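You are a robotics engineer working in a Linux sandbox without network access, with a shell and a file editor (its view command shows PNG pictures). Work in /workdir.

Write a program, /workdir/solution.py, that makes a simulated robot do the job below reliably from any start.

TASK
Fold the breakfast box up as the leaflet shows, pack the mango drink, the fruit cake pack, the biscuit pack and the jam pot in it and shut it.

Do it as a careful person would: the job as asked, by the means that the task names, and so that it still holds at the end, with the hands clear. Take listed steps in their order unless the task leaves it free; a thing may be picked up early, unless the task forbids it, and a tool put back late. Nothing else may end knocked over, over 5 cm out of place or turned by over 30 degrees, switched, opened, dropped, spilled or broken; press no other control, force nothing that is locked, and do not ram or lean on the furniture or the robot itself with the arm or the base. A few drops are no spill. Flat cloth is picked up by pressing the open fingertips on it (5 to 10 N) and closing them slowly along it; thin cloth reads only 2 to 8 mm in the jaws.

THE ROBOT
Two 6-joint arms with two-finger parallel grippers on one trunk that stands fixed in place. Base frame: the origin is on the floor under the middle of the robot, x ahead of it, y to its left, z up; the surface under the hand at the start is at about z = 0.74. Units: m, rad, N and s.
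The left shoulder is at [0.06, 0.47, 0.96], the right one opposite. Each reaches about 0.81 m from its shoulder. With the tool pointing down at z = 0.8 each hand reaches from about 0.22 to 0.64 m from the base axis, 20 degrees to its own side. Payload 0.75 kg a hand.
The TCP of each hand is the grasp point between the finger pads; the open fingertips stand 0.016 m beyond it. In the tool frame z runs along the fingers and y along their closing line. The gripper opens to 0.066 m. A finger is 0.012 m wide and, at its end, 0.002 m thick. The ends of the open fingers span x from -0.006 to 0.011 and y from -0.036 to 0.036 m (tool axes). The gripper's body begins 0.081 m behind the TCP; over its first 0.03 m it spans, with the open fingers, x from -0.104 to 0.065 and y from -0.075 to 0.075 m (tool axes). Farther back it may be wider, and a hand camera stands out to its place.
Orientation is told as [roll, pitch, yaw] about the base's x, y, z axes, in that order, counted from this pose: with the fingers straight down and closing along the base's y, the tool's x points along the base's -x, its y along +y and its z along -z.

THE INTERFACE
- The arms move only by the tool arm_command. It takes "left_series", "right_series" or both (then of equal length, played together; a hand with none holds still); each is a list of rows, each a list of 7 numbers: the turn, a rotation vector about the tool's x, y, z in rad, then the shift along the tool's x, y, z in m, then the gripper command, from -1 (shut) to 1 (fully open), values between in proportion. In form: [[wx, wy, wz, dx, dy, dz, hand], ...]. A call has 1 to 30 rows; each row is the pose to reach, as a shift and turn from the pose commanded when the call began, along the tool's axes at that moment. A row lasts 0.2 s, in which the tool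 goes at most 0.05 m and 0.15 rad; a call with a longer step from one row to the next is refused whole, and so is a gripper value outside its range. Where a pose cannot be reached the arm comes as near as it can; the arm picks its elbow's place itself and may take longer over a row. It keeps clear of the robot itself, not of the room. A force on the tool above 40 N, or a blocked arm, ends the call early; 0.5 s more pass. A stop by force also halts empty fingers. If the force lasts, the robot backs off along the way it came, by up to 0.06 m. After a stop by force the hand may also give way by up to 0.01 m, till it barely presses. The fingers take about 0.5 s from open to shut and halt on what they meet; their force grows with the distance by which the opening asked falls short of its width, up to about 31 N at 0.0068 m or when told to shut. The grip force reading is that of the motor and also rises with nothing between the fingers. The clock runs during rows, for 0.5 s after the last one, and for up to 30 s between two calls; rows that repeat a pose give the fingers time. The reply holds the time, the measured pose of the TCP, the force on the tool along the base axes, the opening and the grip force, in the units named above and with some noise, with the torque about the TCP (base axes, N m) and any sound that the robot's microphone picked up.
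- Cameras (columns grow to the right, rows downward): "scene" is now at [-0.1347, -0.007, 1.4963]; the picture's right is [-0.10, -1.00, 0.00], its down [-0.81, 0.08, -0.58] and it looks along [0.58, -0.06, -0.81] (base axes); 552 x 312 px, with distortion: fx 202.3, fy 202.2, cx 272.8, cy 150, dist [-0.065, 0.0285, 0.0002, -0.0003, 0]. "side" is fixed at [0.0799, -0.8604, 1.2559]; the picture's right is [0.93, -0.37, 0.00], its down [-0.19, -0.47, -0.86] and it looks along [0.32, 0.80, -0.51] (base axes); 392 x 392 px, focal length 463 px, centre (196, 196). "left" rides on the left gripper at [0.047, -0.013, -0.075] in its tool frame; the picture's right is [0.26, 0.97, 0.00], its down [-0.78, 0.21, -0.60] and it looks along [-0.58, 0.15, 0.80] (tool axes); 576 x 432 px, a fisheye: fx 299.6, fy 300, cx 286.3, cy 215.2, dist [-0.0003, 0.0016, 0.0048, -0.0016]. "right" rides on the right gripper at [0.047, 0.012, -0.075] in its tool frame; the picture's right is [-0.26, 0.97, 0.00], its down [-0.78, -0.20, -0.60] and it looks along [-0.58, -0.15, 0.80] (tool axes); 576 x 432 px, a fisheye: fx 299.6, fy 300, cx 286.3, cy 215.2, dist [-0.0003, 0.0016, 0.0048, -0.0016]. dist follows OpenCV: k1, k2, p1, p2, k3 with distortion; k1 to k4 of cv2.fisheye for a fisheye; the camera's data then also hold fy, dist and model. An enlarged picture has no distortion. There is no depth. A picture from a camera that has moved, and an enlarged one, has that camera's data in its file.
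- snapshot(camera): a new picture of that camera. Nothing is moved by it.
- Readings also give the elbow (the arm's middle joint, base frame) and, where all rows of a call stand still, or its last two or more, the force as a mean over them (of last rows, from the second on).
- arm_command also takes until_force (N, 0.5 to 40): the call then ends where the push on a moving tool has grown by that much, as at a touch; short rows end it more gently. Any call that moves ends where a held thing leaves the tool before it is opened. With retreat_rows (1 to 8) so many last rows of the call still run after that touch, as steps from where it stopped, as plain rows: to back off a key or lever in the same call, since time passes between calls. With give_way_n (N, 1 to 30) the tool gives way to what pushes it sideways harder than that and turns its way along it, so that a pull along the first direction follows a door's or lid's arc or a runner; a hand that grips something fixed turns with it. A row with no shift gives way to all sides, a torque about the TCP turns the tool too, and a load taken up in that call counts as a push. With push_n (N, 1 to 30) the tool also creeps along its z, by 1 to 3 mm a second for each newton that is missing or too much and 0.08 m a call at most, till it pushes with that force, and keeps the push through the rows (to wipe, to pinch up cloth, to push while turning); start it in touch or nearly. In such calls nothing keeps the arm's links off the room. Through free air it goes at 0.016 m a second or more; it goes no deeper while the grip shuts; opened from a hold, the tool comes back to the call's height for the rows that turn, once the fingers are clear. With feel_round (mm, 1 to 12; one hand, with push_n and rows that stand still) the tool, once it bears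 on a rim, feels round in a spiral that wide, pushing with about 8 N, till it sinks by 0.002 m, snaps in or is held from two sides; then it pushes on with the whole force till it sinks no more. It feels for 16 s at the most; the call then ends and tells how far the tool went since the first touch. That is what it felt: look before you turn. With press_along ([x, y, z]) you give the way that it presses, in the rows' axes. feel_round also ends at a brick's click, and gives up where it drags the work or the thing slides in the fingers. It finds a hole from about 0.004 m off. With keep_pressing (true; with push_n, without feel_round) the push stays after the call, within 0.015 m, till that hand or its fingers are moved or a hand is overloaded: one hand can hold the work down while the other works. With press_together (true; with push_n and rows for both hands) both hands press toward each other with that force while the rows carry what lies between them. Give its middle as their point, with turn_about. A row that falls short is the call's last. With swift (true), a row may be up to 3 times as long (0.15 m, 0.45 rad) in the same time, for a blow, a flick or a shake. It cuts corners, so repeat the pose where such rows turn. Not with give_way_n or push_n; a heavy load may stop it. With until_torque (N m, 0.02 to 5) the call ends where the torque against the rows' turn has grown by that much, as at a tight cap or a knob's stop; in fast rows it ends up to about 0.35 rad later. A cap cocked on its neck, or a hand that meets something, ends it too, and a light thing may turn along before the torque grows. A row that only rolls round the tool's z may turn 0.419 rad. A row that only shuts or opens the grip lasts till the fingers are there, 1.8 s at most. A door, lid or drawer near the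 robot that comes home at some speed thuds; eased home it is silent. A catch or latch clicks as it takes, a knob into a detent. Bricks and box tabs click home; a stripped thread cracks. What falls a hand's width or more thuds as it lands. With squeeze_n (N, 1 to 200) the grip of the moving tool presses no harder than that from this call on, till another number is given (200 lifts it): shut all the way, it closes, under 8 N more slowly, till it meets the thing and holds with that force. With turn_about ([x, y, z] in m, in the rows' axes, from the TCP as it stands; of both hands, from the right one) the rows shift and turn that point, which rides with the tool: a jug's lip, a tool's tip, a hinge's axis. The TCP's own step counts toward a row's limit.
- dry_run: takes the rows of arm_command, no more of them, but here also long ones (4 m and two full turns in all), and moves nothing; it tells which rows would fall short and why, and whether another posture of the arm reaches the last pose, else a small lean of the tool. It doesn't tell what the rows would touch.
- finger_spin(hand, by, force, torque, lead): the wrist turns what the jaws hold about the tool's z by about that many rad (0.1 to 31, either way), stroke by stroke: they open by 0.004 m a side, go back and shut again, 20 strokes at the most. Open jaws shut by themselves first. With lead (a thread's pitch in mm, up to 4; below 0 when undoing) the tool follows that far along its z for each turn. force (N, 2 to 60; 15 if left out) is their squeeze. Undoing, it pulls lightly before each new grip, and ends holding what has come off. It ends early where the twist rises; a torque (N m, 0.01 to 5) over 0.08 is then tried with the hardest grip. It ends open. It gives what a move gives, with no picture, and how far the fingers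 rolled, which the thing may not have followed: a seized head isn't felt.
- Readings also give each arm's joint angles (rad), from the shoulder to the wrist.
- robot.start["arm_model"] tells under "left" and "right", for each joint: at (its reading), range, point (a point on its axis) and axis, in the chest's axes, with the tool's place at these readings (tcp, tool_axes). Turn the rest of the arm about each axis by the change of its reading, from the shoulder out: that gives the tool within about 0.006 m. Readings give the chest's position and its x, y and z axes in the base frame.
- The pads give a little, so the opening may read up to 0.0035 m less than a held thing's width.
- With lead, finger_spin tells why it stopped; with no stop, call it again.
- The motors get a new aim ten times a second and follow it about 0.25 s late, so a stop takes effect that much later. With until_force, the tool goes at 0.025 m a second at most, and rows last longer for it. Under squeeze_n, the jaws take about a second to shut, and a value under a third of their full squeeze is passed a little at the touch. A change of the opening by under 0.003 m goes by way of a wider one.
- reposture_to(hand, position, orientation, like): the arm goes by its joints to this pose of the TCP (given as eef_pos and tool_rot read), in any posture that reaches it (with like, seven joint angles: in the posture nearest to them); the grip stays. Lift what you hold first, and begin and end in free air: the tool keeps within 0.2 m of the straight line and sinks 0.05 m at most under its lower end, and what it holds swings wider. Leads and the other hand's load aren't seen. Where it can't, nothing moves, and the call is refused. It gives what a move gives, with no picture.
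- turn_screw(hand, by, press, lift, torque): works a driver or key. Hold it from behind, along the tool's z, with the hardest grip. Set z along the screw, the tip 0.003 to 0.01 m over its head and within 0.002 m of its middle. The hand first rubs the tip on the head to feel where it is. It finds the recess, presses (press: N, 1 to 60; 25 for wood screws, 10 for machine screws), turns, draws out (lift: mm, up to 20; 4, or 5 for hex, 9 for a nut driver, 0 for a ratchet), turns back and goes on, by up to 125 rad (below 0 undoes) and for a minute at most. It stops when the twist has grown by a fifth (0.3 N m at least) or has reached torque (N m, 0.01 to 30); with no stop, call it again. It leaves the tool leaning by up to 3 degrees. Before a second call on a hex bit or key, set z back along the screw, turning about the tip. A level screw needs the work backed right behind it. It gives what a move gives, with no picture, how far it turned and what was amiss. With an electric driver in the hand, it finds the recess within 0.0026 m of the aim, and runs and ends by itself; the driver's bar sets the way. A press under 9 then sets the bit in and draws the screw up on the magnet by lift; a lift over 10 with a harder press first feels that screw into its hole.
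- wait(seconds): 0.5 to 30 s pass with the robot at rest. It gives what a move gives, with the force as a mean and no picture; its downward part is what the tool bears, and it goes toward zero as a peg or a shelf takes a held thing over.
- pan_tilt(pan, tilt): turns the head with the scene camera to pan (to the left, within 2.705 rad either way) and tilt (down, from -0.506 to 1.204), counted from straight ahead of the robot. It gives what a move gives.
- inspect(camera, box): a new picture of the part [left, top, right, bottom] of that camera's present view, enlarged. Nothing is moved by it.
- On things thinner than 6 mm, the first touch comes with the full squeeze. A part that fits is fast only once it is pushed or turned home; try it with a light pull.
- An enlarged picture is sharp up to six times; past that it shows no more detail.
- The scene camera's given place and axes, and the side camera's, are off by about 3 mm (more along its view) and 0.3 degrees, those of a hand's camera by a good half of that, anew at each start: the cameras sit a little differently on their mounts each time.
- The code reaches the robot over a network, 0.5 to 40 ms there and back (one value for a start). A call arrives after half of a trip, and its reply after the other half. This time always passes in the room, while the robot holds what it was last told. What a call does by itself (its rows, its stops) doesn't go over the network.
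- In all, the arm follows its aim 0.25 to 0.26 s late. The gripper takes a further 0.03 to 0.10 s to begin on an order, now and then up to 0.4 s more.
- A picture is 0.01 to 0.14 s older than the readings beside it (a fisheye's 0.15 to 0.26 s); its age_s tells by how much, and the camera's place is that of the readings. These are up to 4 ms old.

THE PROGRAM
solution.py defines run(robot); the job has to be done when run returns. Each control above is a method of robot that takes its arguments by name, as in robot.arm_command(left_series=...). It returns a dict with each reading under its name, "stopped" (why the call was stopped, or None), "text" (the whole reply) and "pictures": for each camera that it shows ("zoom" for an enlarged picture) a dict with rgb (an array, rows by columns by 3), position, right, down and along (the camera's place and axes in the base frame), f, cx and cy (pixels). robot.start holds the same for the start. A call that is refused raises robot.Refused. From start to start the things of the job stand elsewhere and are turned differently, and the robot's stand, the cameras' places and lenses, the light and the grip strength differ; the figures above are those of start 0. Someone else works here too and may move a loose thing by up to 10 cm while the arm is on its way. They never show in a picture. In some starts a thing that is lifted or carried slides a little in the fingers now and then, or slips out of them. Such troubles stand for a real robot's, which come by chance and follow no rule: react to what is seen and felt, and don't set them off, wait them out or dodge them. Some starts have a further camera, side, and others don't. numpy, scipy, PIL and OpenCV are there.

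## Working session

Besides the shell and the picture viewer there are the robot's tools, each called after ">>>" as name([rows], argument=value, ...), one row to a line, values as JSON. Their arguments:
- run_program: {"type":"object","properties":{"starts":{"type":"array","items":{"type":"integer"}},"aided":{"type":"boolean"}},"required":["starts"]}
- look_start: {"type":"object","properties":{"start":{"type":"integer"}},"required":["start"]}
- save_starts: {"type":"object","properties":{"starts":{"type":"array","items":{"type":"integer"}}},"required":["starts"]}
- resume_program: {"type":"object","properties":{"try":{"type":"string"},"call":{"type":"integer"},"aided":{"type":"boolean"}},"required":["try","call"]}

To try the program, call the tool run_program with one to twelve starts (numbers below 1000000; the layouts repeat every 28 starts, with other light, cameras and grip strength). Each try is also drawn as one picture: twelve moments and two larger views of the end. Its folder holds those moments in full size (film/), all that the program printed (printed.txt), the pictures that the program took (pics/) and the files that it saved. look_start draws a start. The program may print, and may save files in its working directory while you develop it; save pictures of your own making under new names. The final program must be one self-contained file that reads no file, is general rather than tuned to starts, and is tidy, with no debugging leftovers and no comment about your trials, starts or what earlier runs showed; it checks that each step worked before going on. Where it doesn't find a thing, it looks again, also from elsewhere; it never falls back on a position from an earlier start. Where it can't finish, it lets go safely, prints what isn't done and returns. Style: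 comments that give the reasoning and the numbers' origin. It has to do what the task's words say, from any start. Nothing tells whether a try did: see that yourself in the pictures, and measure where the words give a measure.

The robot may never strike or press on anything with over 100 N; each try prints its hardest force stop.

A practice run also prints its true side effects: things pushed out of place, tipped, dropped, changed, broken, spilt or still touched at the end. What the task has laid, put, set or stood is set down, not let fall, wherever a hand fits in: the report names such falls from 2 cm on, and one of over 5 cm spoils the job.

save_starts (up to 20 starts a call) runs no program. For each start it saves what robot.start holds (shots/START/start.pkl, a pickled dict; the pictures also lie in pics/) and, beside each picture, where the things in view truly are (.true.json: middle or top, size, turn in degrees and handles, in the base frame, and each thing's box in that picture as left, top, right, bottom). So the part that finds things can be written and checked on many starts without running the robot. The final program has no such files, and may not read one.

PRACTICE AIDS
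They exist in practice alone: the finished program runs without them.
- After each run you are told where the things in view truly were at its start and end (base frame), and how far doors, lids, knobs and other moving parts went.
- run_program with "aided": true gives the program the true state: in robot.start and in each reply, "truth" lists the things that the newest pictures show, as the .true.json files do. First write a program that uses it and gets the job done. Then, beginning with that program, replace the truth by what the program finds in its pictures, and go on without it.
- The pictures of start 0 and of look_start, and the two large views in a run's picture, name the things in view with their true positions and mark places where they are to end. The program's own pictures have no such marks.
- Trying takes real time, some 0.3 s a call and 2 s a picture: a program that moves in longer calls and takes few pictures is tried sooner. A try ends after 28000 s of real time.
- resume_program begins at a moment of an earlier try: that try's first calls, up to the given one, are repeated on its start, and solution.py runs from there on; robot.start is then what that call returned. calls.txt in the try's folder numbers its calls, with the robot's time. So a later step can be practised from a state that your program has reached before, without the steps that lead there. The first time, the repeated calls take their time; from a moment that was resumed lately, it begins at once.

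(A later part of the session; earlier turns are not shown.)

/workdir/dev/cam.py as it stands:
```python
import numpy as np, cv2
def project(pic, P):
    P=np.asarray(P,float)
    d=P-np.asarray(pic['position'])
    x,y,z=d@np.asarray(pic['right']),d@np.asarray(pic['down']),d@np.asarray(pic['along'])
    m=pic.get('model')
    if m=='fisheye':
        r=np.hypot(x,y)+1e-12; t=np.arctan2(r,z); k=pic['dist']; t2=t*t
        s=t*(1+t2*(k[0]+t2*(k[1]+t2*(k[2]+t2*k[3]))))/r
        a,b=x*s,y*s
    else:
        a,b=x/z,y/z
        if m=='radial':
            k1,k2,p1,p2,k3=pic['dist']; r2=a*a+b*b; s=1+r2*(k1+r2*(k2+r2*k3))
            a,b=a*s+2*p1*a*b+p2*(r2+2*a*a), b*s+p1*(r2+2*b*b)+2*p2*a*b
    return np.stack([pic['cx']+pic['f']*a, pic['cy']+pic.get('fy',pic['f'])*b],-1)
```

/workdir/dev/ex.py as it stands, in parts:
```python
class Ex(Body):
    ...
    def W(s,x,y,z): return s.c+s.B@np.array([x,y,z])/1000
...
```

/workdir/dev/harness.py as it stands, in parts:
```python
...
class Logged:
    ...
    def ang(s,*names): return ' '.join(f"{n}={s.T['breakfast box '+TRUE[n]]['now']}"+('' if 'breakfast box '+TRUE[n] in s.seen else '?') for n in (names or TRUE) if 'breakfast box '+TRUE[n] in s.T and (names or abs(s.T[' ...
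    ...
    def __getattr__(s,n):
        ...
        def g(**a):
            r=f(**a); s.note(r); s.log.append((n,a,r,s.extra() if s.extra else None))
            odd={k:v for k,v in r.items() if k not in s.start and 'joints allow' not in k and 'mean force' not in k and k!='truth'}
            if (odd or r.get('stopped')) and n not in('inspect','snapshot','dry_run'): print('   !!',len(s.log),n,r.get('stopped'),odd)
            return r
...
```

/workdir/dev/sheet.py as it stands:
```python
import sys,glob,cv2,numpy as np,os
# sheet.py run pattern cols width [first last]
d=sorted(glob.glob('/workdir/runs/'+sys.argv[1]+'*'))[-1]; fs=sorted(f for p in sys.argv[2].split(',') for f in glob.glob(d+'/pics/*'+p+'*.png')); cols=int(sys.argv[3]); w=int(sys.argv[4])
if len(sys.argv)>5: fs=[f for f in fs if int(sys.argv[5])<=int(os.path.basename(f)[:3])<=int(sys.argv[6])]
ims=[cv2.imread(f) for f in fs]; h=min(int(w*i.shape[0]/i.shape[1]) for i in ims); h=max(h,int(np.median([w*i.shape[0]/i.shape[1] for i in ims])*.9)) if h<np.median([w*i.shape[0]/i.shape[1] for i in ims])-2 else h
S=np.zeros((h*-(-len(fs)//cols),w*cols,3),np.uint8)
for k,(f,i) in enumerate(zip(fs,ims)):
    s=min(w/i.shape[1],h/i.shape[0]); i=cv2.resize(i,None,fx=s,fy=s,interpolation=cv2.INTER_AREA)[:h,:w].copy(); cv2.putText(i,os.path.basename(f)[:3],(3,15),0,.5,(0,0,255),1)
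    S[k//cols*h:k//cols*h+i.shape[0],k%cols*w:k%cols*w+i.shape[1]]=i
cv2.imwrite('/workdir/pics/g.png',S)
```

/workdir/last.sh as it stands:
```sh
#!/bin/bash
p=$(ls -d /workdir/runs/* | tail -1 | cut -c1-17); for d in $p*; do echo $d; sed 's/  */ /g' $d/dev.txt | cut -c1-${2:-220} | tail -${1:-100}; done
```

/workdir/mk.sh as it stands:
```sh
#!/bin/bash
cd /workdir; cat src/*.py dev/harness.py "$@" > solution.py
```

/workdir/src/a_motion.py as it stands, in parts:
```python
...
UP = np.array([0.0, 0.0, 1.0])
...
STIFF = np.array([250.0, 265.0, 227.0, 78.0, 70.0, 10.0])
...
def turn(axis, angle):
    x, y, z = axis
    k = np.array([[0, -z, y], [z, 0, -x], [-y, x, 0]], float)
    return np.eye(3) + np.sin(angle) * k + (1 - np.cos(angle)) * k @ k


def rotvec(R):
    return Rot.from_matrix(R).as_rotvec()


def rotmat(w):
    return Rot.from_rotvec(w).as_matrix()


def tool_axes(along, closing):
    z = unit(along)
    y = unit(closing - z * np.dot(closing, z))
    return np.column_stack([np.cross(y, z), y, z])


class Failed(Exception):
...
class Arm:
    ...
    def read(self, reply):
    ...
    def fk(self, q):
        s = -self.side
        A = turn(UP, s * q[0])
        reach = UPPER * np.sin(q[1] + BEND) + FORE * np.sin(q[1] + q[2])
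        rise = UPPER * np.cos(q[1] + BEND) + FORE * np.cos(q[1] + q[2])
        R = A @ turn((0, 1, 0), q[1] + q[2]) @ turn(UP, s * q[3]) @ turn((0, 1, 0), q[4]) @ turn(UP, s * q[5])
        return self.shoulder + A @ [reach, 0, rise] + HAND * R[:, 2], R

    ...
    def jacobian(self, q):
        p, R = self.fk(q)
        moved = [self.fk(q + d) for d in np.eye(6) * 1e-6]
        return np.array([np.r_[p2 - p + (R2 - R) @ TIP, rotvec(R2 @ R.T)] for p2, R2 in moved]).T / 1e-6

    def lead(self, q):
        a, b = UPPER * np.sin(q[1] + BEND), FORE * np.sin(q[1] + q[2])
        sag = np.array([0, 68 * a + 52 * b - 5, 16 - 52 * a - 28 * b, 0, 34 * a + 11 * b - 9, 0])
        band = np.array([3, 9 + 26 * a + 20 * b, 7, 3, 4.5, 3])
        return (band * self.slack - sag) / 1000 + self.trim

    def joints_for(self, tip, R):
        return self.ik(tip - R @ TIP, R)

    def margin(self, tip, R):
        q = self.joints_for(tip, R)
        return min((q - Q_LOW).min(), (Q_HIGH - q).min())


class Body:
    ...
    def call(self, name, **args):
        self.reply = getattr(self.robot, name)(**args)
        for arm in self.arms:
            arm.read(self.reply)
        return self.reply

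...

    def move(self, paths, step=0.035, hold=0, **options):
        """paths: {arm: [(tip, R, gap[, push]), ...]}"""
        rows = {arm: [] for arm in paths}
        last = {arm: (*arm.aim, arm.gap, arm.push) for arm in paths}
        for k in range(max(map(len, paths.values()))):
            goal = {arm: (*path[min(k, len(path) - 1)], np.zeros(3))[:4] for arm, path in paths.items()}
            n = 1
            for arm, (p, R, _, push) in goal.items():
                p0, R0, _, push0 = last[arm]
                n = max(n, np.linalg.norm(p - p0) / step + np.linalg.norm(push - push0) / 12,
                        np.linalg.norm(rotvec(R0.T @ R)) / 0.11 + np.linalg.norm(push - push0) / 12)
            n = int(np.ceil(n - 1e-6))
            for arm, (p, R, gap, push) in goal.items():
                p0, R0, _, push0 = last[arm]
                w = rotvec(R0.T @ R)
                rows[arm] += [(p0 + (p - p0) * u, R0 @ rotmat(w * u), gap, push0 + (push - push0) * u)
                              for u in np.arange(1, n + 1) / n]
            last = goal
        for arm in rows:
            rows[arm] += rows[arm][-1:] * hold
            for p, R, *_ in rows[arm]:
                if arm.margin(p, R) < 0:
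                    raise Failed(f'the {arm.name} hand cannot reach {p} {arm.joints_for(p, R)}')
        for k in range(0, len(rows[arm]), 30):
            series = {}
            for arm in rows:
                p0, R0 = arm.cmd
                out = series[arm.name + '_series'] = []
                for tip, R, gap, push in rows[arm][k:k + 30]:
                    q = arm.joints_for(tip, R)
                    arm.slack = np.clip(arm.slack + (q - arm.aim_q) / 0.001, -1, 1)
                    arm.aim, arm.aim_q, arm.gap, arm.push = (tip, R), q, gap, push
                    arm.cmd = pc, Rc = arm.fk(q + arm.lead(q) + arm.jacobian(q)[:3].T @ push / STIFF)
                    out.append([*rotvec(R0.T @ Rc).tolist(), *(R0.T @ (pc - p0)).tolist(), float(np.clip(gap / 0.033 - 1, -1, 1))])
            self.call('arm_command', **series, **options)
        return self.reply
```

>>> resume_program(try="016_start7", call=33, aided=true)

```text
start 7: the program ran to its end; ended at 97 s after 16 calls; force stops 1, the hardest at 40 N; side effects: hk box is still touched; picture: runs/017_start7/film.png
truly, at the start (base frame, m): breakfast box middle [0.462, 0.07, 0.741], turned -175.0 degrees; mango drink middle [0.319, 0.318, 0.756], turned 78.0 degrees; breakfast box inside top [0.462, 0.068, 0.743], turned -175.0 degrees; fruit cake pack middle [0.329, 0.442, 0.756], turned -48.0 degrees; biscuit pack middle [0.327, -0.371, 0.753], turned -134.0 degrees; jam pot middle [0.445, -0.479, 0.757], turned 174.0 degrees; breakfast box inner wall middle [0.446, 0.244, 0.741], turned to -0.0 degrees (shut 90.0, open 0.0); breakfast box wall top middle [0.448, 0.215, 0.741], turned to -0.0 degrees (shut 90.0, open 0.0); breakfast box front wall middle [0.451,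 0.187, 0.741], turned to -0.0 degrees (shut 90.0, open 0.0); breakfast box right lid wing middle [0.373, -0.172, 0.741], turned to 0.0 degrees (shut 90.0, open 0.0); breakfast box right back ear middle [0.352, -0.058, 0.741], turned to 0.0 degrees (shut 90.0, open 0.0); breakfast box right front ear middle [0.329, 0.175, 0.741], turned to -0.0 degrees (shut 90.0, open 0.0); breakfast box left front ear middle [0.572, 0.198, 0.741], turned to -0.0 degrees (shut 90.0, open 0.0); breakfast box lid middle [0.484, -0.158, 0.741], turned to 0.0 degrees (shut 90.0, open 0.0); breakfast box back wall middle [0.473, -0.047, 0.741], turned to -0.0 degrees (shut 90.0, open 0.0); breakfast box right side middle [0.341, 0.058, 0.741], turned to 0.0 degrees (shut 90.0, open 0.0)
truly, at the end (base frame, m): breakfast box middle [0.471, 0.063, 0.741], turned -176.0 degrees; mango drink middle [0.319, 0.318, 0.756], turned 78.0 degrees; breakfast box inside top [0.471, 0.062, 0.743], turned -176.0 degrees; fruit cake pack middle [0.329, 0.442, 0.756], turned -48.0 degrees; biscuit pack middle [0.327, -0.371, 0.753], turned -134.0 degrees; jam pot middle [0.445, -0.479, 0.757], turned 174.0 degrees; breakfast box back wall middle [0.48, -0.054, 0.741], turned to 0.0 degrees (shut 90.0, open 0.0); breakfast box right side middle [0.372, 0.056, 0.767], turned to 83.3 degrees (shut 90.0, open 0.0); breakfast box right front ear middle [0.359, 0.172, 0.766], turned to -8.2 degrees (shut 90.0, open 0.0); breakfast box left side middle [0.593, 0.073, 0.742], turned to 0.1 degrees (shut 90.0, open 0.0); breakfast box left back ear middle [0.602, -0.044, 0.742], turned to 0.1 degrees (shut 90.0, open 0.0); breakfast box right back ear middle [0.377, -0.061, 0.766], turned to -8.2 degrees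 (shut 90.0, open 0.0); breakfast box front wall middle [0.462, 0.18, 0.742], turned to 0.1 degrees (shut 90.0, open 0.0); breakfast box lid middle [0.489, -0.165, 0.741], turned to -0.0 degrees (shut 90.0, open 0.0); breakfast box wall top middle [0.46, 0.209, 0.742], turned to -0.0 degrees (shut 90.0, open 0.0); breakfast box left front ear middle [0.584, 0.19, 0.742], turned to 0.1 degrees (shut 90.0, open 0.0)
truly, parts that move: breakfast box inner wall turns from 90 (shut) to 0 (open) degrees: -0 at the start, -0 to -0 on the way, -0 at the end; breakfast box wall top turns from 90 (shut) to 0 (open) degrees: -0 at the start, -0 to -0 on the way, -0 at the end; breakfast box front wall turns from 90 (shut) to 0 (open) degrees: -0 at the start, -0 to 0.1 on the way, 0.1 at the end; breakfast box right lid wing turns from 90 (shut) to 0 (open) degrees: 0 at the start, 0 to 0 on the way, 0 at the end; breakfast box right back ear turns from 90 (shut) to 0 (open) degrees: 0 at the start, -25.2 to 0.1 on the way, -8.2 at the end; breakfast box right front ear turns from 90 (shut) to 0 (open) degrees: -0 at the start, -25.3 to -0 on the way, -8.2 at the end; breakfast box left front ear turns from 90 (shut) to 0 (open) degrees: -0 at the start, -0 to 0.1 on the way, 0.1 at the end; breakfast box lid turns from 90 (shut) to 0 (open) degrees: 0 at the start, -0.2 to 0 on the way, -0 at the end
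```

```bash
cd /workdir && ./last.sh; python3 dev/sheet.py 017 zoom 4 280
```

```text
/workdir/runs/017_start7
h 34 [ 75.4 -42.8 31.6] [-9.9 5.8 2.8] sideR=127.6 0.468 0
held 35 [ 72.4 -42.8 31.3] [-4.2 1.2 3. ] sideR=131.8 0.468 0
rel 36 [148.3 -45.3 9.1] [ 4.9 -6.5 -4. ] sideR=78.1 0.468 0
62 26 37 [ 70.2 -42.6 28.1] [-13.9 7.4 7.2] sideR=137.0 earBR=-3.2 earFR=-3.2 0.468 0
rel 39 [149.8 -44.8 9.2] [ 4.2 -5.8 -3.8] sideR=79.1 0.468 0
60 18 40 [ 72. -42. 23.4] [-19. 11.4 12.2] sideR=140.5 earBR=-9.3 earFR=-9.4 0.468 0
rel 42 [150. -44.3 9.1] [ 4.2 -6.5 -2.8] sideR=80.6 0.468 0
58 10 43 [ 72.1 -41.7 20.1] [-24.6 17.4 21.3] sideR=143.6 earBR=-16.1 earFR=-16.1 0.469 0
rel 45 [148.4 -45. 9.2] [ 4.5 -5.9 -2.8] sideR=82.1 earBR=-7.4 earFR=-7.3 0.469 0
 !! 46 arm_command stopped in row 11 (left hand): the force on the tool passed its limit at 40 N (the readings are from after the stop); the commanded pose is now the measured one {'stops so far': '1, the hardest at 40 N
58 4 46 [ 70.5 -39.6 19.5] [ 0.3 -0.8 7.2] sideR=144.8 earBR=-25.2 earFR=-25.3 0.471 0
 !! 48 arm_command None {'stops so far': '1, the hardest at 40 N'}
rel 48 [164.3 -39.3 30. ] [ 4.8 -5.8 -2.8] sideR=83.3 earBR=-8.2 earFR=-8.2 0.471 0
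 !! 49 wait None {'stops so far': '1, the hardest at 40 N'}
wait 49 [165.1 -38.9 32.7] [ 1.2 -2.3 -1.5] sideR=83.3 earBR=-8.2 earFR=-8.2 0.471 0
```

View /workdir/pics/g.png

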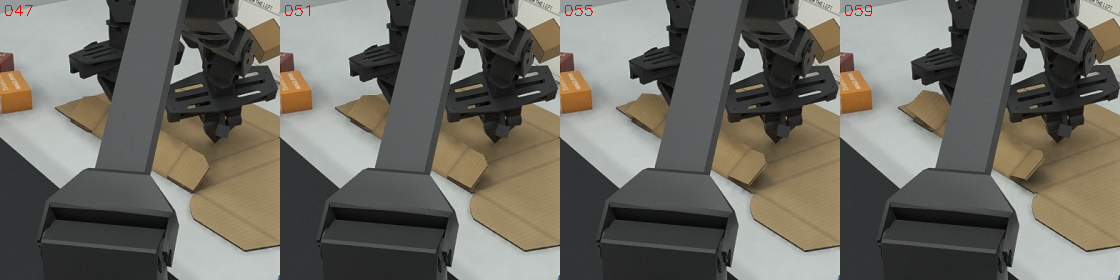

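```bash
cd /workdir
cat > dev/e8.py <<'EOF'
def experiment(robot):
    import time
    b=Ex(robot,'016_start7',27); L,Rr=b.arms; W=b.W; B=b.B
    Rl=tool_axes(-UP,-B[:,0])
    def F(x,z): return (W(x,-45,z),Rl,0)
    def show(*t): p=B.T@(L.tip-b.c)*1000; print(*t,b.reply['time_s'],int(time.time())%1000,np.round(p,1),L.force,robot.ang())
    for x,t in ((84,0),(84,2),(84,4),(84,8),(84,16),(84,30),(70,0),(70,4),(70,8),(70,30)):
        b.move({L:[F(125,25),F(x,30)]},step=.015)
        if t: b.call('wait',seconds=t)
        show(x,t)
        b.move({L:[F(125,25),F(145,15)]},step=.015); show('   rel')
    b.move({Rr:[(Rr.aim[0]+UP*.03,Rr.aim[1],0)]})
    b.call('wait',seconds=30); show('wait');b.call('wait',seconds=30); show('wait')
EOF
./mk.sh dev/cam.py dev/ex.py dev/e8.py && python3 dev/fake.py 7 016_start7 27
```

```text
7 | sim time | 60.6 | lines | 40 |   File "/workdir/solution.py", line 187, in run |   File "/workdir/solution.py", line 251, in experiment |   File "/workdir/solution.py", line 158, in move |   File "/workdir/solution.py", line 112, in call |   File "/workdir/solution.py", line 177, in g |   File "/workdir/dev/fake.py", line 27, in arm_command |     if np.linalg.norm(r[3:6]-last[3:6])>.05 or np.linalg.norm(S.rotvec(S.rotmat(last[:3]).T@S.rotmat(r[:3])))>.15: raise s.Refused(f'step {last} {r}') | Fake.Refused: step [0. 0. 0. 0. 0. 0. 0.] [ 0.0273 -0.0539 -0.0086 -0.0316 -0.006  -0.0393 -1.    ]
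```

>>> resume_program(try="016_start7", call=27, aided=true)

```text
start 7: the program ran to its end; ended at 168 s after 29 calls; force stops 1, the hardest at 40 N; side effects: hk box is still touched; picture: runs/018_start7/film.png
truly, at the start (base frame, m): breakfast box middle [0.462, 0.07, 0.741], turned -175.0 degrees; mango drink middle [0.319, 0.318, 0.756], turned 78.0 degrees; breakfast box inside top [0.462, 0.068, 0.743], turned -175.0 degrees; fruit cake pack middle [0.329, 0.442, 0.756], turned -48.0 degrees; biscuit pack middle [0.327, -0.371, 0.753], turned -134.0 degrees; jam pot middle [0.445, -0.479, 0.757], turned 174.0 degrees; breakfast box inner wall middle [0.446, 0.244, 0.741], turned to -0.0 degrees (shut 90.0, open 0.0); breakfast box wall top middle [0.448, 0.215, 0.741], turned to -0.0 degrees (shut 90.0, open 0.0); breakfast box front wall middle [0.451, 0.187, 0.741], turned to -0.0 degrees (shut 90.0, open 0.0); breakfast box right lid wing middle [0.373, -0.172, 0.741], turned to 0.0 degrees (shut 90.0, open 0.0); breakfast box right back ear middle [0.352, -0.058, 0.741], turned to 0.0 degrees (shut 90.0, open 0.0); breakfast box right front ear middle [0.329, 0.175, 0.741], turned to -0.0 degrees (shut 90.0, open 0.0); breakfast box left front ear middle [0.572, 0.198, 0.741], turned to -0.0 degrees (shut 90.0, open 0.0); breakfast box lid middle [0.484, -0.158, 0.741], turned to 0.0 degrees (shut 90.0, open 0.0); breakfast box back wall middle [0.473, -0.047, 0.741], turned to -0.0 degrees (shut 90.0, open 0.0); breakfast box right side middle [0.341, 0.058, 0.741], turned to 0.0 degrees (shut 90.0, open 0.0)
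truly, at the end (base frame, m): breakfast box middle [0.469, 0.065, 0.741], turned -175.0 degrees; mango drink middle [0.319, 0.318, 0.756], turned 78.0 degrees; breakfast box inside top [0.469, 0.063, 0.743], turned -175.0 degrees; fruit cake pack middle [0.329, 0.442, 0.756], turned -48.0 degrees; biscuit pack middle [0.327, -0.371, 0.753], turned -134.0 degrees; jam pot middle [0.445, -0.479, 0.757], turned 174.0 degrees; breakfast box back wall middle [0.479, -0.052, 0.741], turned to 0.0 degrees (shut 90.0, open 0.0); breakfast box right side middle [0.353, 0.055, 0.758], turned to 40.3 degrees (shut 90.0, open 0.0); breakfast box right front ear middle [0.343, 0.172, 0.758], turned to -0.0 degrees (shut 90.0, open 0.0); breakfast box left side middle [0.591, 0.076, 0.742], turned to 0.1 degrees (shut 90.0, open 0.0); breakfast box left back ear middle [0.601, -0.04, 0.742], turned to 0.1 degrees (shut 90.0, open 0.0); breakfast box right back ear middle [0.364, -0.061, 0.758], turned to 0.0 degrees (shut 90.0, open 0.0); breakfast box front wall middle [0.459, 0.182, 0.742], turned to 0.1 degrees (shut 90.0, open 0.0); breakfast box lid middle [0.489, -0.163, 0.741], turned to -0.0 degrees (shut 90.0, open 0.0); breakfast box wall top middle [0.456, 0.211, 0.742], turned to -0.0 degrees (shut 90.0, open 0.0); breakfast box left front ear middle [0.58, 0.193, 0.742], turned to -0.0 degrees (shut 90.0, open 0.0)
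truly, parts that move: breakfast box inner wall turns from 90 (shut) to 0 (open) degrees: -0 at the start, -0 to -0 on the way, -0 at the end; breakfast box wall top turns from 90 (shut) to 0 (open) degrees: -0 at the start, -0 to -0 on the way, -0 at the end; breakfast box front wall turns from 90 (shut) to 0 (open) degrees: -0 at the start, -0 to 0.2 on the way, 0.1 at the end; breakfast box right lid wing turns from 90 (shut) to 0 (open) degrees: 0 at the start, 0 to 0 on the way, 0 at the end; breakfast box right back ear turns from 90 (shut) to 0 (open) degrees: 0 at the start, 0 to 0.1 on the way, 0 at the end; breakfast box right front ear turns from 90 (shut) to 0 (open) degrees: -0 at the start, -0 to -0 on the way, -0 at the end; breakfast box left front ear turns from 90 (shut) to 0 (open) degrees: -0 at the start, -0 to -0 on the way, -0 at the end; breakfast box lid turns from 90 (shut) to 0 (open) degrees: 0 at the start, -0.1 to 0 on the way, -0 at the end
```

```bash
cd /workdir && ./last.sh
```

```text
/workdir/runs/018_start7
 !! 28 arm_command stopped in row 6 (left hand): the force on the tool passed its limit at 40 N (the readings are from after the stop); the commanded pose is now the measured one {'stops so far': '1, the hardest at 40 N'
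84 0 30.6 989 [117.4 -42.4 32.1] [ 0.3 -2.8 1.1] sideR=74.7
 !! 29 arm_command None {'stops so far': '1, the hardest at 40 N'}
 rel 32.2 991 [180.6 -41.6 28.8] [ 4.4 -6.1 -2.4] sideR=46.6
 !! 30 arm_command None {'stops so far': '1, the hardest at 40 N'}
 !! 31 wait None {'stops so far': '1, the hardest at 40 N'}
84 2 36.3 998 [119.8 -41.2 41.7] [-4.7 4.5 0.6] sideR=46.6
 !! 32 arm_command None {'stops so far': '1, the hardest at 40 N'}
 rel 37.8 0 [180.1 -41.6 27.8] [ 3.8 -5.9 -3.3] sideR=43.7
 !! 33 arm_command None {'stops so far': '1, the hardest at 40 N'}
 !! 34 wait None {'stops so far': '1, the hardest at 40 N'}
84 4 43.9 8 [119.5 -41.1 41.1] [-3.2 4. 1. ] sideR=43.7
 !! 35 arm_command None {'stops so far': '1, the hardest at 40 N'}
 rel 45.5 11 [179.6 -42. 28.6] [ 3.8 -7.2 -2.3] sideR=41.7
 !! 36 arm_command None {'stops so far': '1, the hardest at 40 N'}
 !! 37 wait None {'stops so far': '1, the hardest at 40 N'}
84 8 55.6 23 [118.8 -40.7 41.4] [-3. 2.6 1.5] sideR=41.7
 !! 38 arm_command None {'stops so far': '1, the hardest at 40 N'}
 rel 57.1 26 [179.5 -41. 28.3] [ 3.7 -6.1 -2.7] sideR=40.3
 !! 39 arm_command None {'stops so far': '1, the hardest at 40 N'}
 !! 40 wait None {'stops so far': '1, the hardest at 40 N'}
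84 16 75.2 48 [118.8 -41. 41.1] [-2.8 1.8 0.9] sideR=40.3
 !! 41 arm_command None {'stops so far': '1, the hardest at 40 N'}
 rel 76.8 51 [180.1 -41.2 28.2] [ 4.2 -6.9 -2.6] sideR=40.3
 !! 42 arm_command None {'stops so far': '1, the hardest at 40 N'}
 !! 43 wait None {'stops so far': '1, the hardest at 40 N'}
84 30 108.9 86 [117.8 -40.6 40.9] [-2.5 4. 1.4] sideR=40.3
 !! 44 arm_command None {'stops so far': '1, the hardest at 40 N'}
 rel 110.5 89 [179.8 -41.1 27.9] [ 4.3 -6.5 -3.1] sideR=40.3
 !! 45 arm_command None {'stops so far': '1, the hardest at 40 N'}
70 0 112.2 92 [106.5 -41.2 40.8] [-5.5 5.7 1.5] sideR=40.3
 !! 46 arm_command None {'stops so far': '1, the hardest at 40 N'}
 rel 114.2 96 [181.3 -40.9 27.3] [ 3.8 -6.7 -2.2] sideR=40.3
 !! 47 arm_command None {'stops so far': '1, the hardest at 40 N'}
 !! 48 wait None {'stops so far': '1, the hardest at 40 N'}
70 4 120.5 105 [105.2 -41.1 40.7] [-4. 3.7 0.6] sideR=40.3
 !! 49 arm_command None {'stops so far': '1, the hardest at 40 N'}
 rel 122.2 108 [180.5 -41.3 27.7] [ 3.5 -6.5 -3. ] sideR=40.3
 !! 50 arm_command None {'stops so far': '1, the hardest at 40 N'}
 !! 51 wait None {'stops so far': '1, the hardest at 40 N'}
70 8 132.5 122 [104.6 -41.5 40.8] [-3.1 2.6 1.5] sideR=40.3
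 !! 52 arm_command None {'stops so far': '1, the hardest at 40 N'}
 rel 134.3 125 [179.9 -42.3 28.2] [ 4.1 -7.1 -2.5] sideR=40.3
 !! 53 arm_command None {'stops so far': '1, the hardest at 40 N'}
 !! 54 wait None {'stops so far': '1, the hardest at 40 N'}
70 30 166.6 172 [104.2 -40.8 39.6] [0.4 1.1 1.8] sideR=40.3
 !! 55 arm_command None {'stops so far': '1, the hardest at 40 N'}
 rel 168.3 176 [179.7 -41.8 27.3] [ 5. -6.4 -2.3] sideR=40.3
Traceback (most recent call last):
 File "solution.py", line 187, in run
 try: experiment(LG)
 ~~~~~~~~~~^^^^
 File "solution.py", line 251, in experiment
 b.move({Rr:[(Rr.aim[0]+UP*.03,Rr.aim[1],0)]})
 ~~~~~~^^^^^^^^^^^^^^^^^^^^^^^^^^^^^^^^^^^^^^^
 File "solution.py", line 158, in move
 self.call('arm_command', **series, **options)
 ~~~~~~~~~^^^^^^^^^^^^^^^^^^^^^^^^^^^^^^^^^^^^
 File "solution.py", line 112, in call
 self.reply = getattr(self.robot, name)(**args)
 ~~~~~~~~~~~~~~~~~~~~~~~~~^^^^^^^^
 File "solution.py", line 177, in g
 r=f(**a); s.note(r); s.log.append((n,a,r,s.extra() if s.extra else None))
Refused: row 1 steps farther than a row can; nothing moved
```

```bash
cd /workdir && python3 - <<'EOF'
s=open('src/a_motion.py').read()
i=s.index('    def move(self')
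s=s[:i]+'''    def move(self, paths, step=0.035, hold=0, **options):
        """paths: {arm: [(tip, R, gap[, push]), ...]}"""
        rows = {arm: [] for arm in paths}
        last = {arm: (*arm.aim, arm.gap, arm.push) for arm in paths}
        for k in range(max(map(len, paths.values()))):
            goal = {arm: (*path[min(k, len(path) - 1)], np.zeros(3))[:4] for arm, path in paths.items()}
            n = 1
            for arm, (p, R, _, push) in goal.items():
                p0, R0, _, push0 = last[arm]
                ramp = np.linalg.norm(push - push0) / 10
                n = max(n, np.linalg.norm(p - p0) / step + ramp, np.linalg.norm(rotvec(R0.T @ R)) / 0.11 + ramp)
            n = int(np.ceil(n - 1e-6))
            for arm, (p, R, gap, push) in goal.items():
                p0, R0, _, push0 = last[arm]
                w = rotvec(R0.T @ R)
                rows[arm] += [(p0 + (p - p0) * u, R0 @ rotmat(w * u), gap, push0 + (push - push0) * u)
                              for u in np.arange(1, n + 1) / n]
            last = goal
        for arm in rows:
            rows[arm] += rows[arm][-1:] * hold
            for p, R, *_ in rows[arm]:
                if arm.margin(p, R) < 0:
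                    raise Failed(f'the {arm.name} hand cannot reach {p} {arm.joints_for(p, R)}')
        sent = {arm: [(*arm.cmd, arm.gap)] for arm in rows}
        for row in zip(*rows.values()):
            steps, n = {}, 1
            for arm, (tip, R, gap, push) in zip(rows, row):
                q = arm.joints_for(tip, R)
                arm.slack = np.clip(arm.slack + (q - arm.aim_q) / 0.001, -1, 1)
                arm.aim, arm.aim_q, arm.gap, arm.push = (tip, R), q, gap, push
                p1, R1 = arm.fk(q + arm.lead(q) + arm.jacobian(q)[:3].T @ push / STIFF)
                p0, R0, _ = sent[arm][-1]
                steps[arm] = p0, R0, p1 - p0, rotvec(R0.T @ R1), gap
                n = max(n, int(np.linalg.norm(p1 - p0) / 0.048) + 1, int(np.linalg.norm(steps[arm][3]) / 0.135) + 1)
            for arm, (p0, R0, shift, w, gap) in steps.items():
                sent[arm] += [(p0 + shift * u, R0 @ rotmat(w * u), gap) for u in np.arange(1, n + 1) / n]
        for k in range(0, len(sent[arm]) - 1, 20):
            series = {}
            for arm, poses in sent.items():
                p0, R0, _ = poses[k]
                series[arm.name + '_series'] = [
                    [*rotvec(R0.T @ R).tolist(), *(R0.T @ (p - p0)).tolist(), float(np.clip(gap / 0.033 - 1, -1, 1))]
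                    for p, R, gap in poses[k + 1:k + 21]]
                arm.cmd = poses[k:k + 21][-1][:2]
            reply = self.call('arm_command', **series, **options)
            if reply['stopped'] or any('out of reach' in key for key in reply):
                raise Failed('stopped: ' + str(reply['stopped']))
        return self.reply
'''
open('src/a_motion.py','w').write(s)
s=open('dev/harness.py').read()
s=s.replace("and k!='truth'}","and k not in('truth','stops so far')}")
open('dev/harness.py','w').write(s)
EOF
cat > dev/e8.py <<'EOF'
def experiment(robot):
    import time
    b=Ex(robot,'016_start7',22); L,Rr=b.arms; W=b.W; B=b.B; r=np.radians
    e=-B[:,0]; R0=tool_axes(-UP,e); t=R0[:,0]; K=np.array([0,-.033,0])
    def F(a,d,lean,pitch=0,yaw=0):
        R=turn(np.cross(e,UP),r(lean))@turn(np.cross(t,UP),r(pitch))@R0; a=r(a)
        return (W(96.5+50*np.cos(a)+1.5*np.sin(a),-40,1.5+50*np.sin(a)-1.5*np.cos(a))+R[:,2]*d/1000-R@K,R,.066)
    def G(a,rad=40): a=r(a); return (W(96.5+rad*np.cos(a)+1.5*np.sin(a),-40,1.5+rad*np.sin(a)-1.5*np.cos(a))-R0@K,R0,.066)
    def show(*t): p=B.T@(L.tip+L.R@K-b.c)*1000; print(*t,b.reply['time_s'],int(time.time())%1000,np.round(p,1),L.force,robot.ang())
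    b.move({L:[F(45,4,22,15),F(55,8,20,10),F(70,10,15,0),G(90)]},step=.01)
    for x,t in ((100,0),(100,2),(100,4),(100,8),(100,16),(100,30),(130,0),(130,2),(130,4),(130,8),(130,30)):
        b.move({L:[G(90),G(x)]},step=.015)
        if t: b.call('wait',seconds=t)
        show(x,t)
        b.move({L:[G(90),G(90,30),G(20,50)]},step=.025); show('   rel')
    b.call('wait',seconds=30); show('wait')
EOF
./mk.sh dev/cam.py dev/ex.py dev/e8.py && python3 dev/fake.py 7 016_start7 22
```

```text
7 | sim time | 54.7 | lines | 23
```

>>> resume_program(try="016_start7", call=22, aided=true)

```text
start 7: the program ran to its end; ended at 196 s after 33 calls; force stops 0; side effects: hk box is still touched; picture: runs/019_start7/film.png
truly, at the start (base frame, m): breakfast box middle [0.462, 0.07, 0.741], turned -175.0 degrees; mango drink middle [0.319, 0.318, 0.756], turned 78.0 degrees; breakfast box inside top [0.462, 0.068, 0.743], turned -175.0 degrees; fruit cake pack middle [0.329, 0.442, 0.756], turned -48.0 degrees; biscuit pack middle [0.327, -0.371, 0.753], turned -134.0 degrees; jam pot middle [0.445, -0.479, 0.757], turned 174.0 degrees; breakfast box inner wall middle [0.446, 0.244, 0.741], turned to -0.0 degrees (shut 90.0, open 0.0); breakfast box wall top middle [0.448, 0.215, 0.741], turned to -0.0 degrees (shut 90.0, open 0.0); breakfast box front wall middle [0.451, 0.187, 0.741], turned to -0.0 degrees (shut 90.0, open 0.0); breakfast box right lid wing middle [0.373, -0.172, 0.741], turned to 0.0 degrees (shut 90.0, open 0.0); breakfast box right back ear middle [0.352, -0.058, 0.741], turned to 0.0 degrees (shut 90.0, open 0.0); breakfast box right front ear middle [0.329, 0.175, 0.741], turned to -0.0 degrees (shut 90.0, open 0.0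); breakfast box left front ear middle [0.572, 0.198, 0.741], turned to -0.0 degrees (shut 90.0, open 0.0); breakfast box lid middle [0.484, -0.158, 0.741], turned to 0.0 degrees (shut 90.0, open 0.0); breakfast box back wall middle [0.473, -0.047, 0.741], turned to -0.0 degrees (shut 90.0, open 0.0); breakfast box right side middle [0.341, 0.058, 0.741], turned to 0.0 degrees (shut 90.0, open 0.0)
truly, at the end (base frame, m): breakfast box middle [0.463, 0.07, 0.741], turned -175.0 degrees; mango drink middle [0.319, 0.318, 0.756], turned 78.0 degrees; breakfast box inside top [0.463, 0.068, 0.743], turned -175.0 degrees; fruit cake pack middle [0.329, 0.442, 0.756], turned -48.0 degrees; biscuit pack middle [0.327, -0.371, 0.753], turned -134.0 degrees; jam pot middle [0.445, -0.479, 0.757], turned 174.0 degrees; breakfast box right side middle [0.36, 0.06, 0.766], turned to 74.6 degrees (shut 90.0, open 0.0); breakfast box back wall middle [0.473, -0.047, 0.741], turned to 0.1 degrees (shut 90.0, open 0.0); breakfast box right front ear middle [0.349, 0.177, 0.766], turned to -0.0 degrees (shut 90.0, open 0.0); breakfast box left side middle [0.584, 0.081, 0.742], turned to 0.1 degrees (shut 90.0, open 0.0); breakfast box left back ear middle [0.595, -0.036, 0.742], turned to 0.2 degrees (shut 90.0, open 0.0); breakfast box right back ear middle [0.37, -0.056, 0.766], turned to 0.0 degrees (shut 90.0, open 0.0); breakfast box front wall middle [0.452, 0.186, 0.741], turned to -0.0 degrees (shut 90.0, open 0.0); breakfast box wall top middle [0.449, 0.215, 0.742], turned to -0.0 degrees (shut 90.0, open 0.0); breakfast box lid middle [0.483, -0.159, 0.742], turned to -0.1 degrees (shut 90.0, open 0.0); breakfast box inner wall middle [0.447, 0.243, 0.742], turned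 to -0.0 degrees (shut 90.0, open 0.0)
truly, parts that move: breakfast box inner wall turns from 90 (shut) to 0 (open) degrees: -0 at the start, -0 to -0 on the way, -0 at the end; breakfast box wall top turns from 90 (shut) to 0 (open) degrees: -0 at the start, -0 to -0 on the way, -0 at the end; breakfast box front wall turns from 90 (shut) to 0 (open) degrees: -0 at the start, -0 to -0 on the way, -0 at the end; breakfast box right lid wing turns from 90 (shut) to 0 (open) degrees: 0 at the start, 0 to 0 on the way, 0 at the end; breakfast box right back ear turns from 90 (shut) to 0 (open) degrees: 0 at the start, 0 to 0.1 on the way, 0 at the end; breakfast box right front ear turns from 90 (shut) to 0 (open) degrees: -0 at the start, -0 to -0 on the way, -0 at the end; breakfast box left front ear turns from 90 (shut) to 0 (open) degrees: -0 at the start, -0 to -0 on the way, -0 at the end; breakfast box lid turns from 90 (shut) to 0 (open) degrees: 0 at the start, -0.1 to 0 on the way, -0.1 at the end
```

```bash
cd /workdir && ./last.sh
```

```text
/workdir/runs/019_start7
100 0 23.5 370 [ 96.7 -37. 42.8] [-9.4 4.9 2.7] sideR=89.9
 rel 24.9 373 [143.1 -40. 18. ] [ 4.9 -6.5 -2.7] sideR=43.3
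100 2 29.0 380 [ 96.2 -39. 39.3] [-9.1 5.5 -0.8] sideR=90.3
 rel 30.4 383 [143.3 -39.6 17.6] [ 5. -6.7 -2.6] sideR=49.2
100 4 36.4 394 [ 96.4 -39.7 39.2] [-8.7 5.5 0.5] sideR=90.1
 rel 37.9 397 [143.4 -40. 17.7] [ 6.5 -6.4 -2.9] sideR=51.4
100 8 48.0 414 [ 94.9 -39.9 39.3] [-7.3 4.7 1.3] sideR=92.1
 rel 49.4 417 [143.1 -39.4 18.5] [ 5.3 -5.8 -2.4] sideR=53.1
100 16 67.5 446 [ 94.3 -39.3 39. ] [-5.5 3.1 2.5] sideR=93.2
 rel 68.8 449 [142.9 -39.4 17. ] [ 4.8 -5.6 -3.2] sideR=54.0
100 30 100.9 500 [ 93.9 -39.7 39.2] [-4.7 1.8 1.9] sideR=93.4
 rel 102.3 504 [143.4 -40.5 18.1] [ 5.1 -6.3 -2.6] sideR=54.2
130 0 104.0 507 [ 77.7 -38.6 33. ] [-10.9 6.5 2.6] sideR=121.2
 rel 105.6 510 [142.4 -40.5 18.2] [ 5.2 -6.2 -3.4] sideR=59.8
130 2 109.9 519 [ 75.7 -38.9 32.3] [-9.7 6.6 1.8] sideR=124.4
 rel 111.4 522 [142.4 -39.8 18.6] [ 5.5 -6.8 -2.7] sideR=68.8
130 4 117.7 533 [ 75. -38.9 33. ] [-8.5 5.5 2.8] sideR=124.7
 rel 119.3 536 [142.9 -40.4 17.2] [ 4.8 -5.6 -3.9] sideR=72.7
130 8 129.6 554 [ 75.3 -38.6 32.4] [-7.1 3.8 2.5] sideR=125.0
 rel 131.2 557 [142.6 -40.1 17.7] [ 5.1 -5.8 -2.4] sideR=73.5
130 30 163.4 611 [ 74.6 -38.5 32.3] [-5.5 1.7 3.5] sideR=126.0
 rel 165.0 615 [142.6 -39.8 17.8] [ 5.2 -5.9 -2. ] sideR=74.6
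wait 195.6 662 [143.5 -38.4 22.1] [ 1.1 -2. -1.5] sideR=74.6
```

```bash
cd /workdir
cat dev/top.py; cat dev/piv.py; ls -la pics
```

```text
import sys; sys.path.insert(0,'dev')
from cam import *; import pickle
ims=[]
Y,X=np.meshgrid(np.arange(.66,-.66,-.003),np.arange(.80,.10,-.003))
for s in range(28):
    p=pickle.load(open(f'shots/{s}/start.pkl','rb'))['pictures']['scene']
    uv=project(p,np.stack([X,Y,X*0+.74],-1)).astype(np.float32)
    im=cv2.remap(p['rgb'],uv[...,0],uv[...,1],cv2.INTER_CUBIC)
    for x in (.2,.3,.4,.5,.6,.7): cv2.line(im,(215,int((.8-x)/.003)),(225,int((.8-x)/.003)),(255,0,0),1)
    cv2.putText(im,str(s),(5,20),0,.6,(255,0,0),2); ims.append(im)
    print(s,p['position'],p['f'],p['rgb'].shape,end='; ')
cv2.imwrite('pics/g.png',np.vstack([np.hstack(ims[k:k+4]) for k in range(0,28,4)])[...,::-1])
import json,glob,numpy as np,collections
def truth(s):
    T={}
    for f in glob.glob(f'shots/{s}/pics/*.true.json'):
        for e in json.load(open(f))['things']: T[e['name']]=e
    return T
if __name__=='__main__':
  acc=collections.defaultdict(list)
  for s in range(28):
    T=truth(s); c=np.array(T['breakfast box']['centre'])
    a=np.radians(T['breakfast box']['yaw'])
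    if 'breakfast box lid flap' in T:
        d=np.array(T['breakfast box lid flap']['centre'])-c; a=np.arctan2(d[1],d[0])-np.pi/2
    R=np.array([[np.cos(a),-np.sin(a),0],[np.sin(a),np.cos(a),0],[0,0,1]])
    for n,e in T.items():
        if 'pivot' in e: acc[n].append(np.r_[(np.array(e['pivot'])-c)@R*1000,(np.array(e['centre'])-c)@R*1000,e['now']])
  for n,v in acc.items(): print(n[14:],len(v),np.round(np.mean(v,0),1),np.ptp(np.array(v)[:,-1]))
total 8480
drwxr-xr-x 2 agent agent    4096 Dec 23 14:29 .
drwxr-xr-x 8 agent agent    4096 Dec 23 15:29 ..
-rw-r--r-- 1 agent agent 3833148 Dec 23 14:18 all_scene.png
-rw-r--r-- 1 agent agent  422603 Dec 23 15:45 g.png
-rw-r--r-- 1 agent agent 1321176 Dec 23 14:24 rect.png
-rw-r--r-- 1 agent agent 3089887 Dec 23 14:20 z.png
```

View /workdir/pics/rect.png

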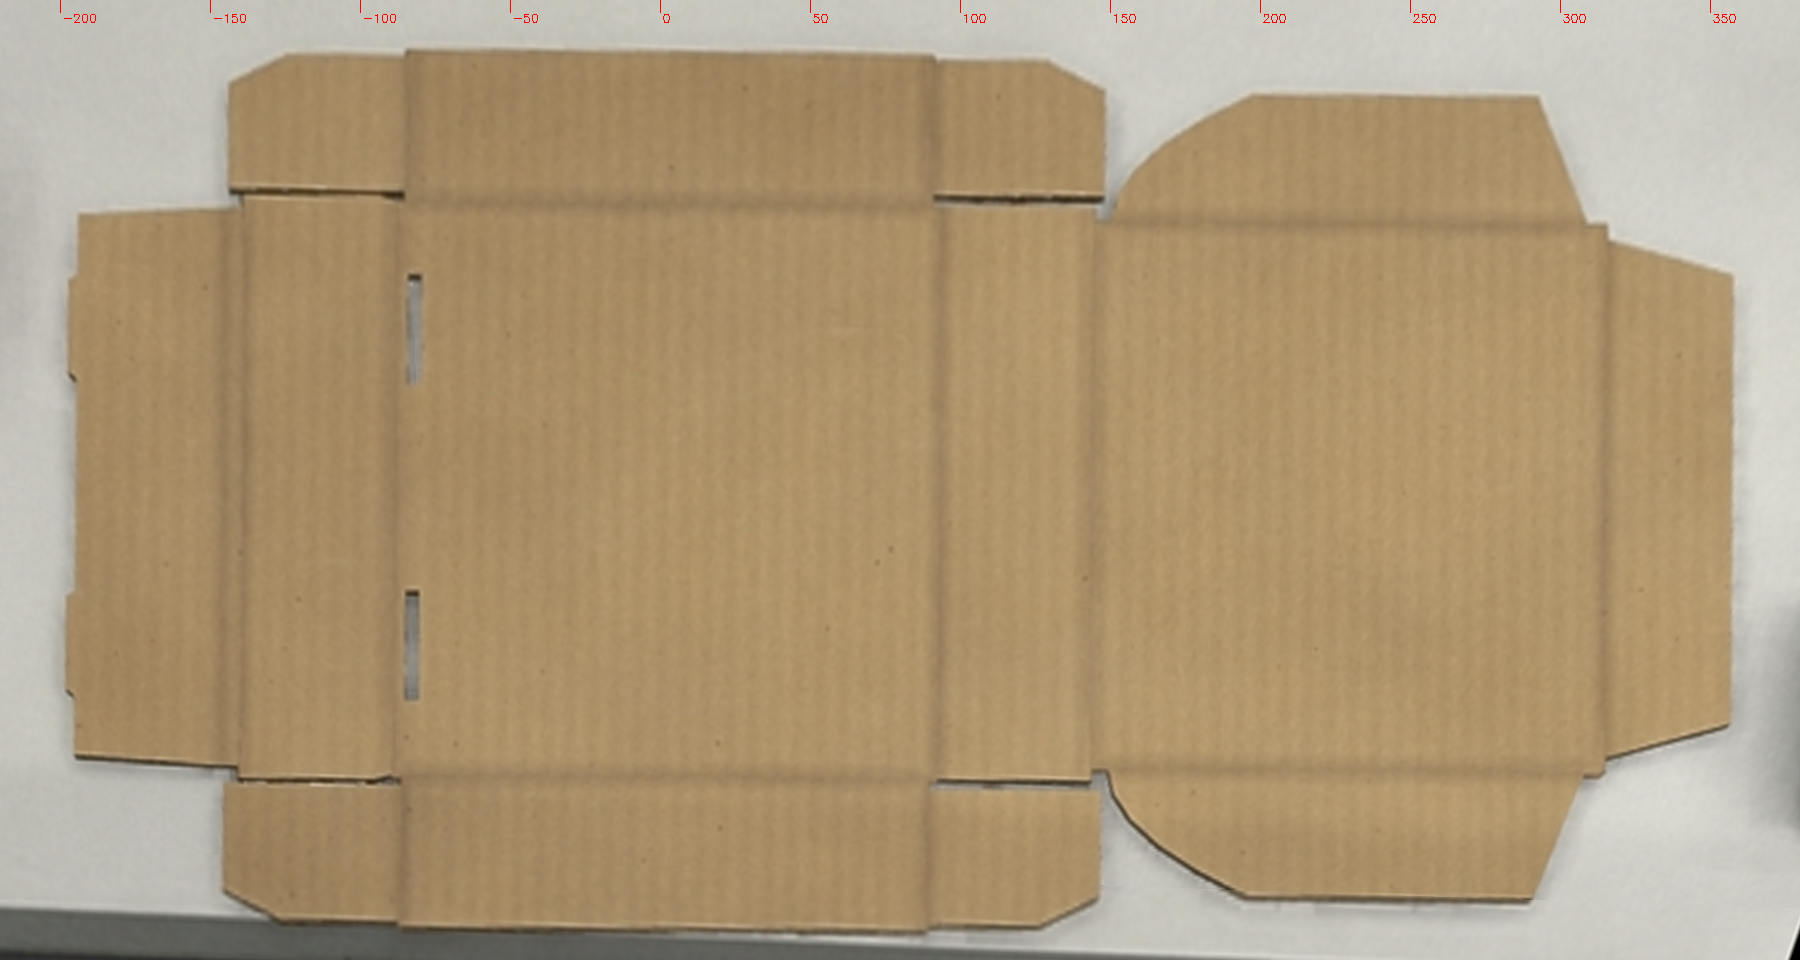

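```bash
cd /workdir && python3 dev/top.py > /dev/null
```

```text
(no output)
```

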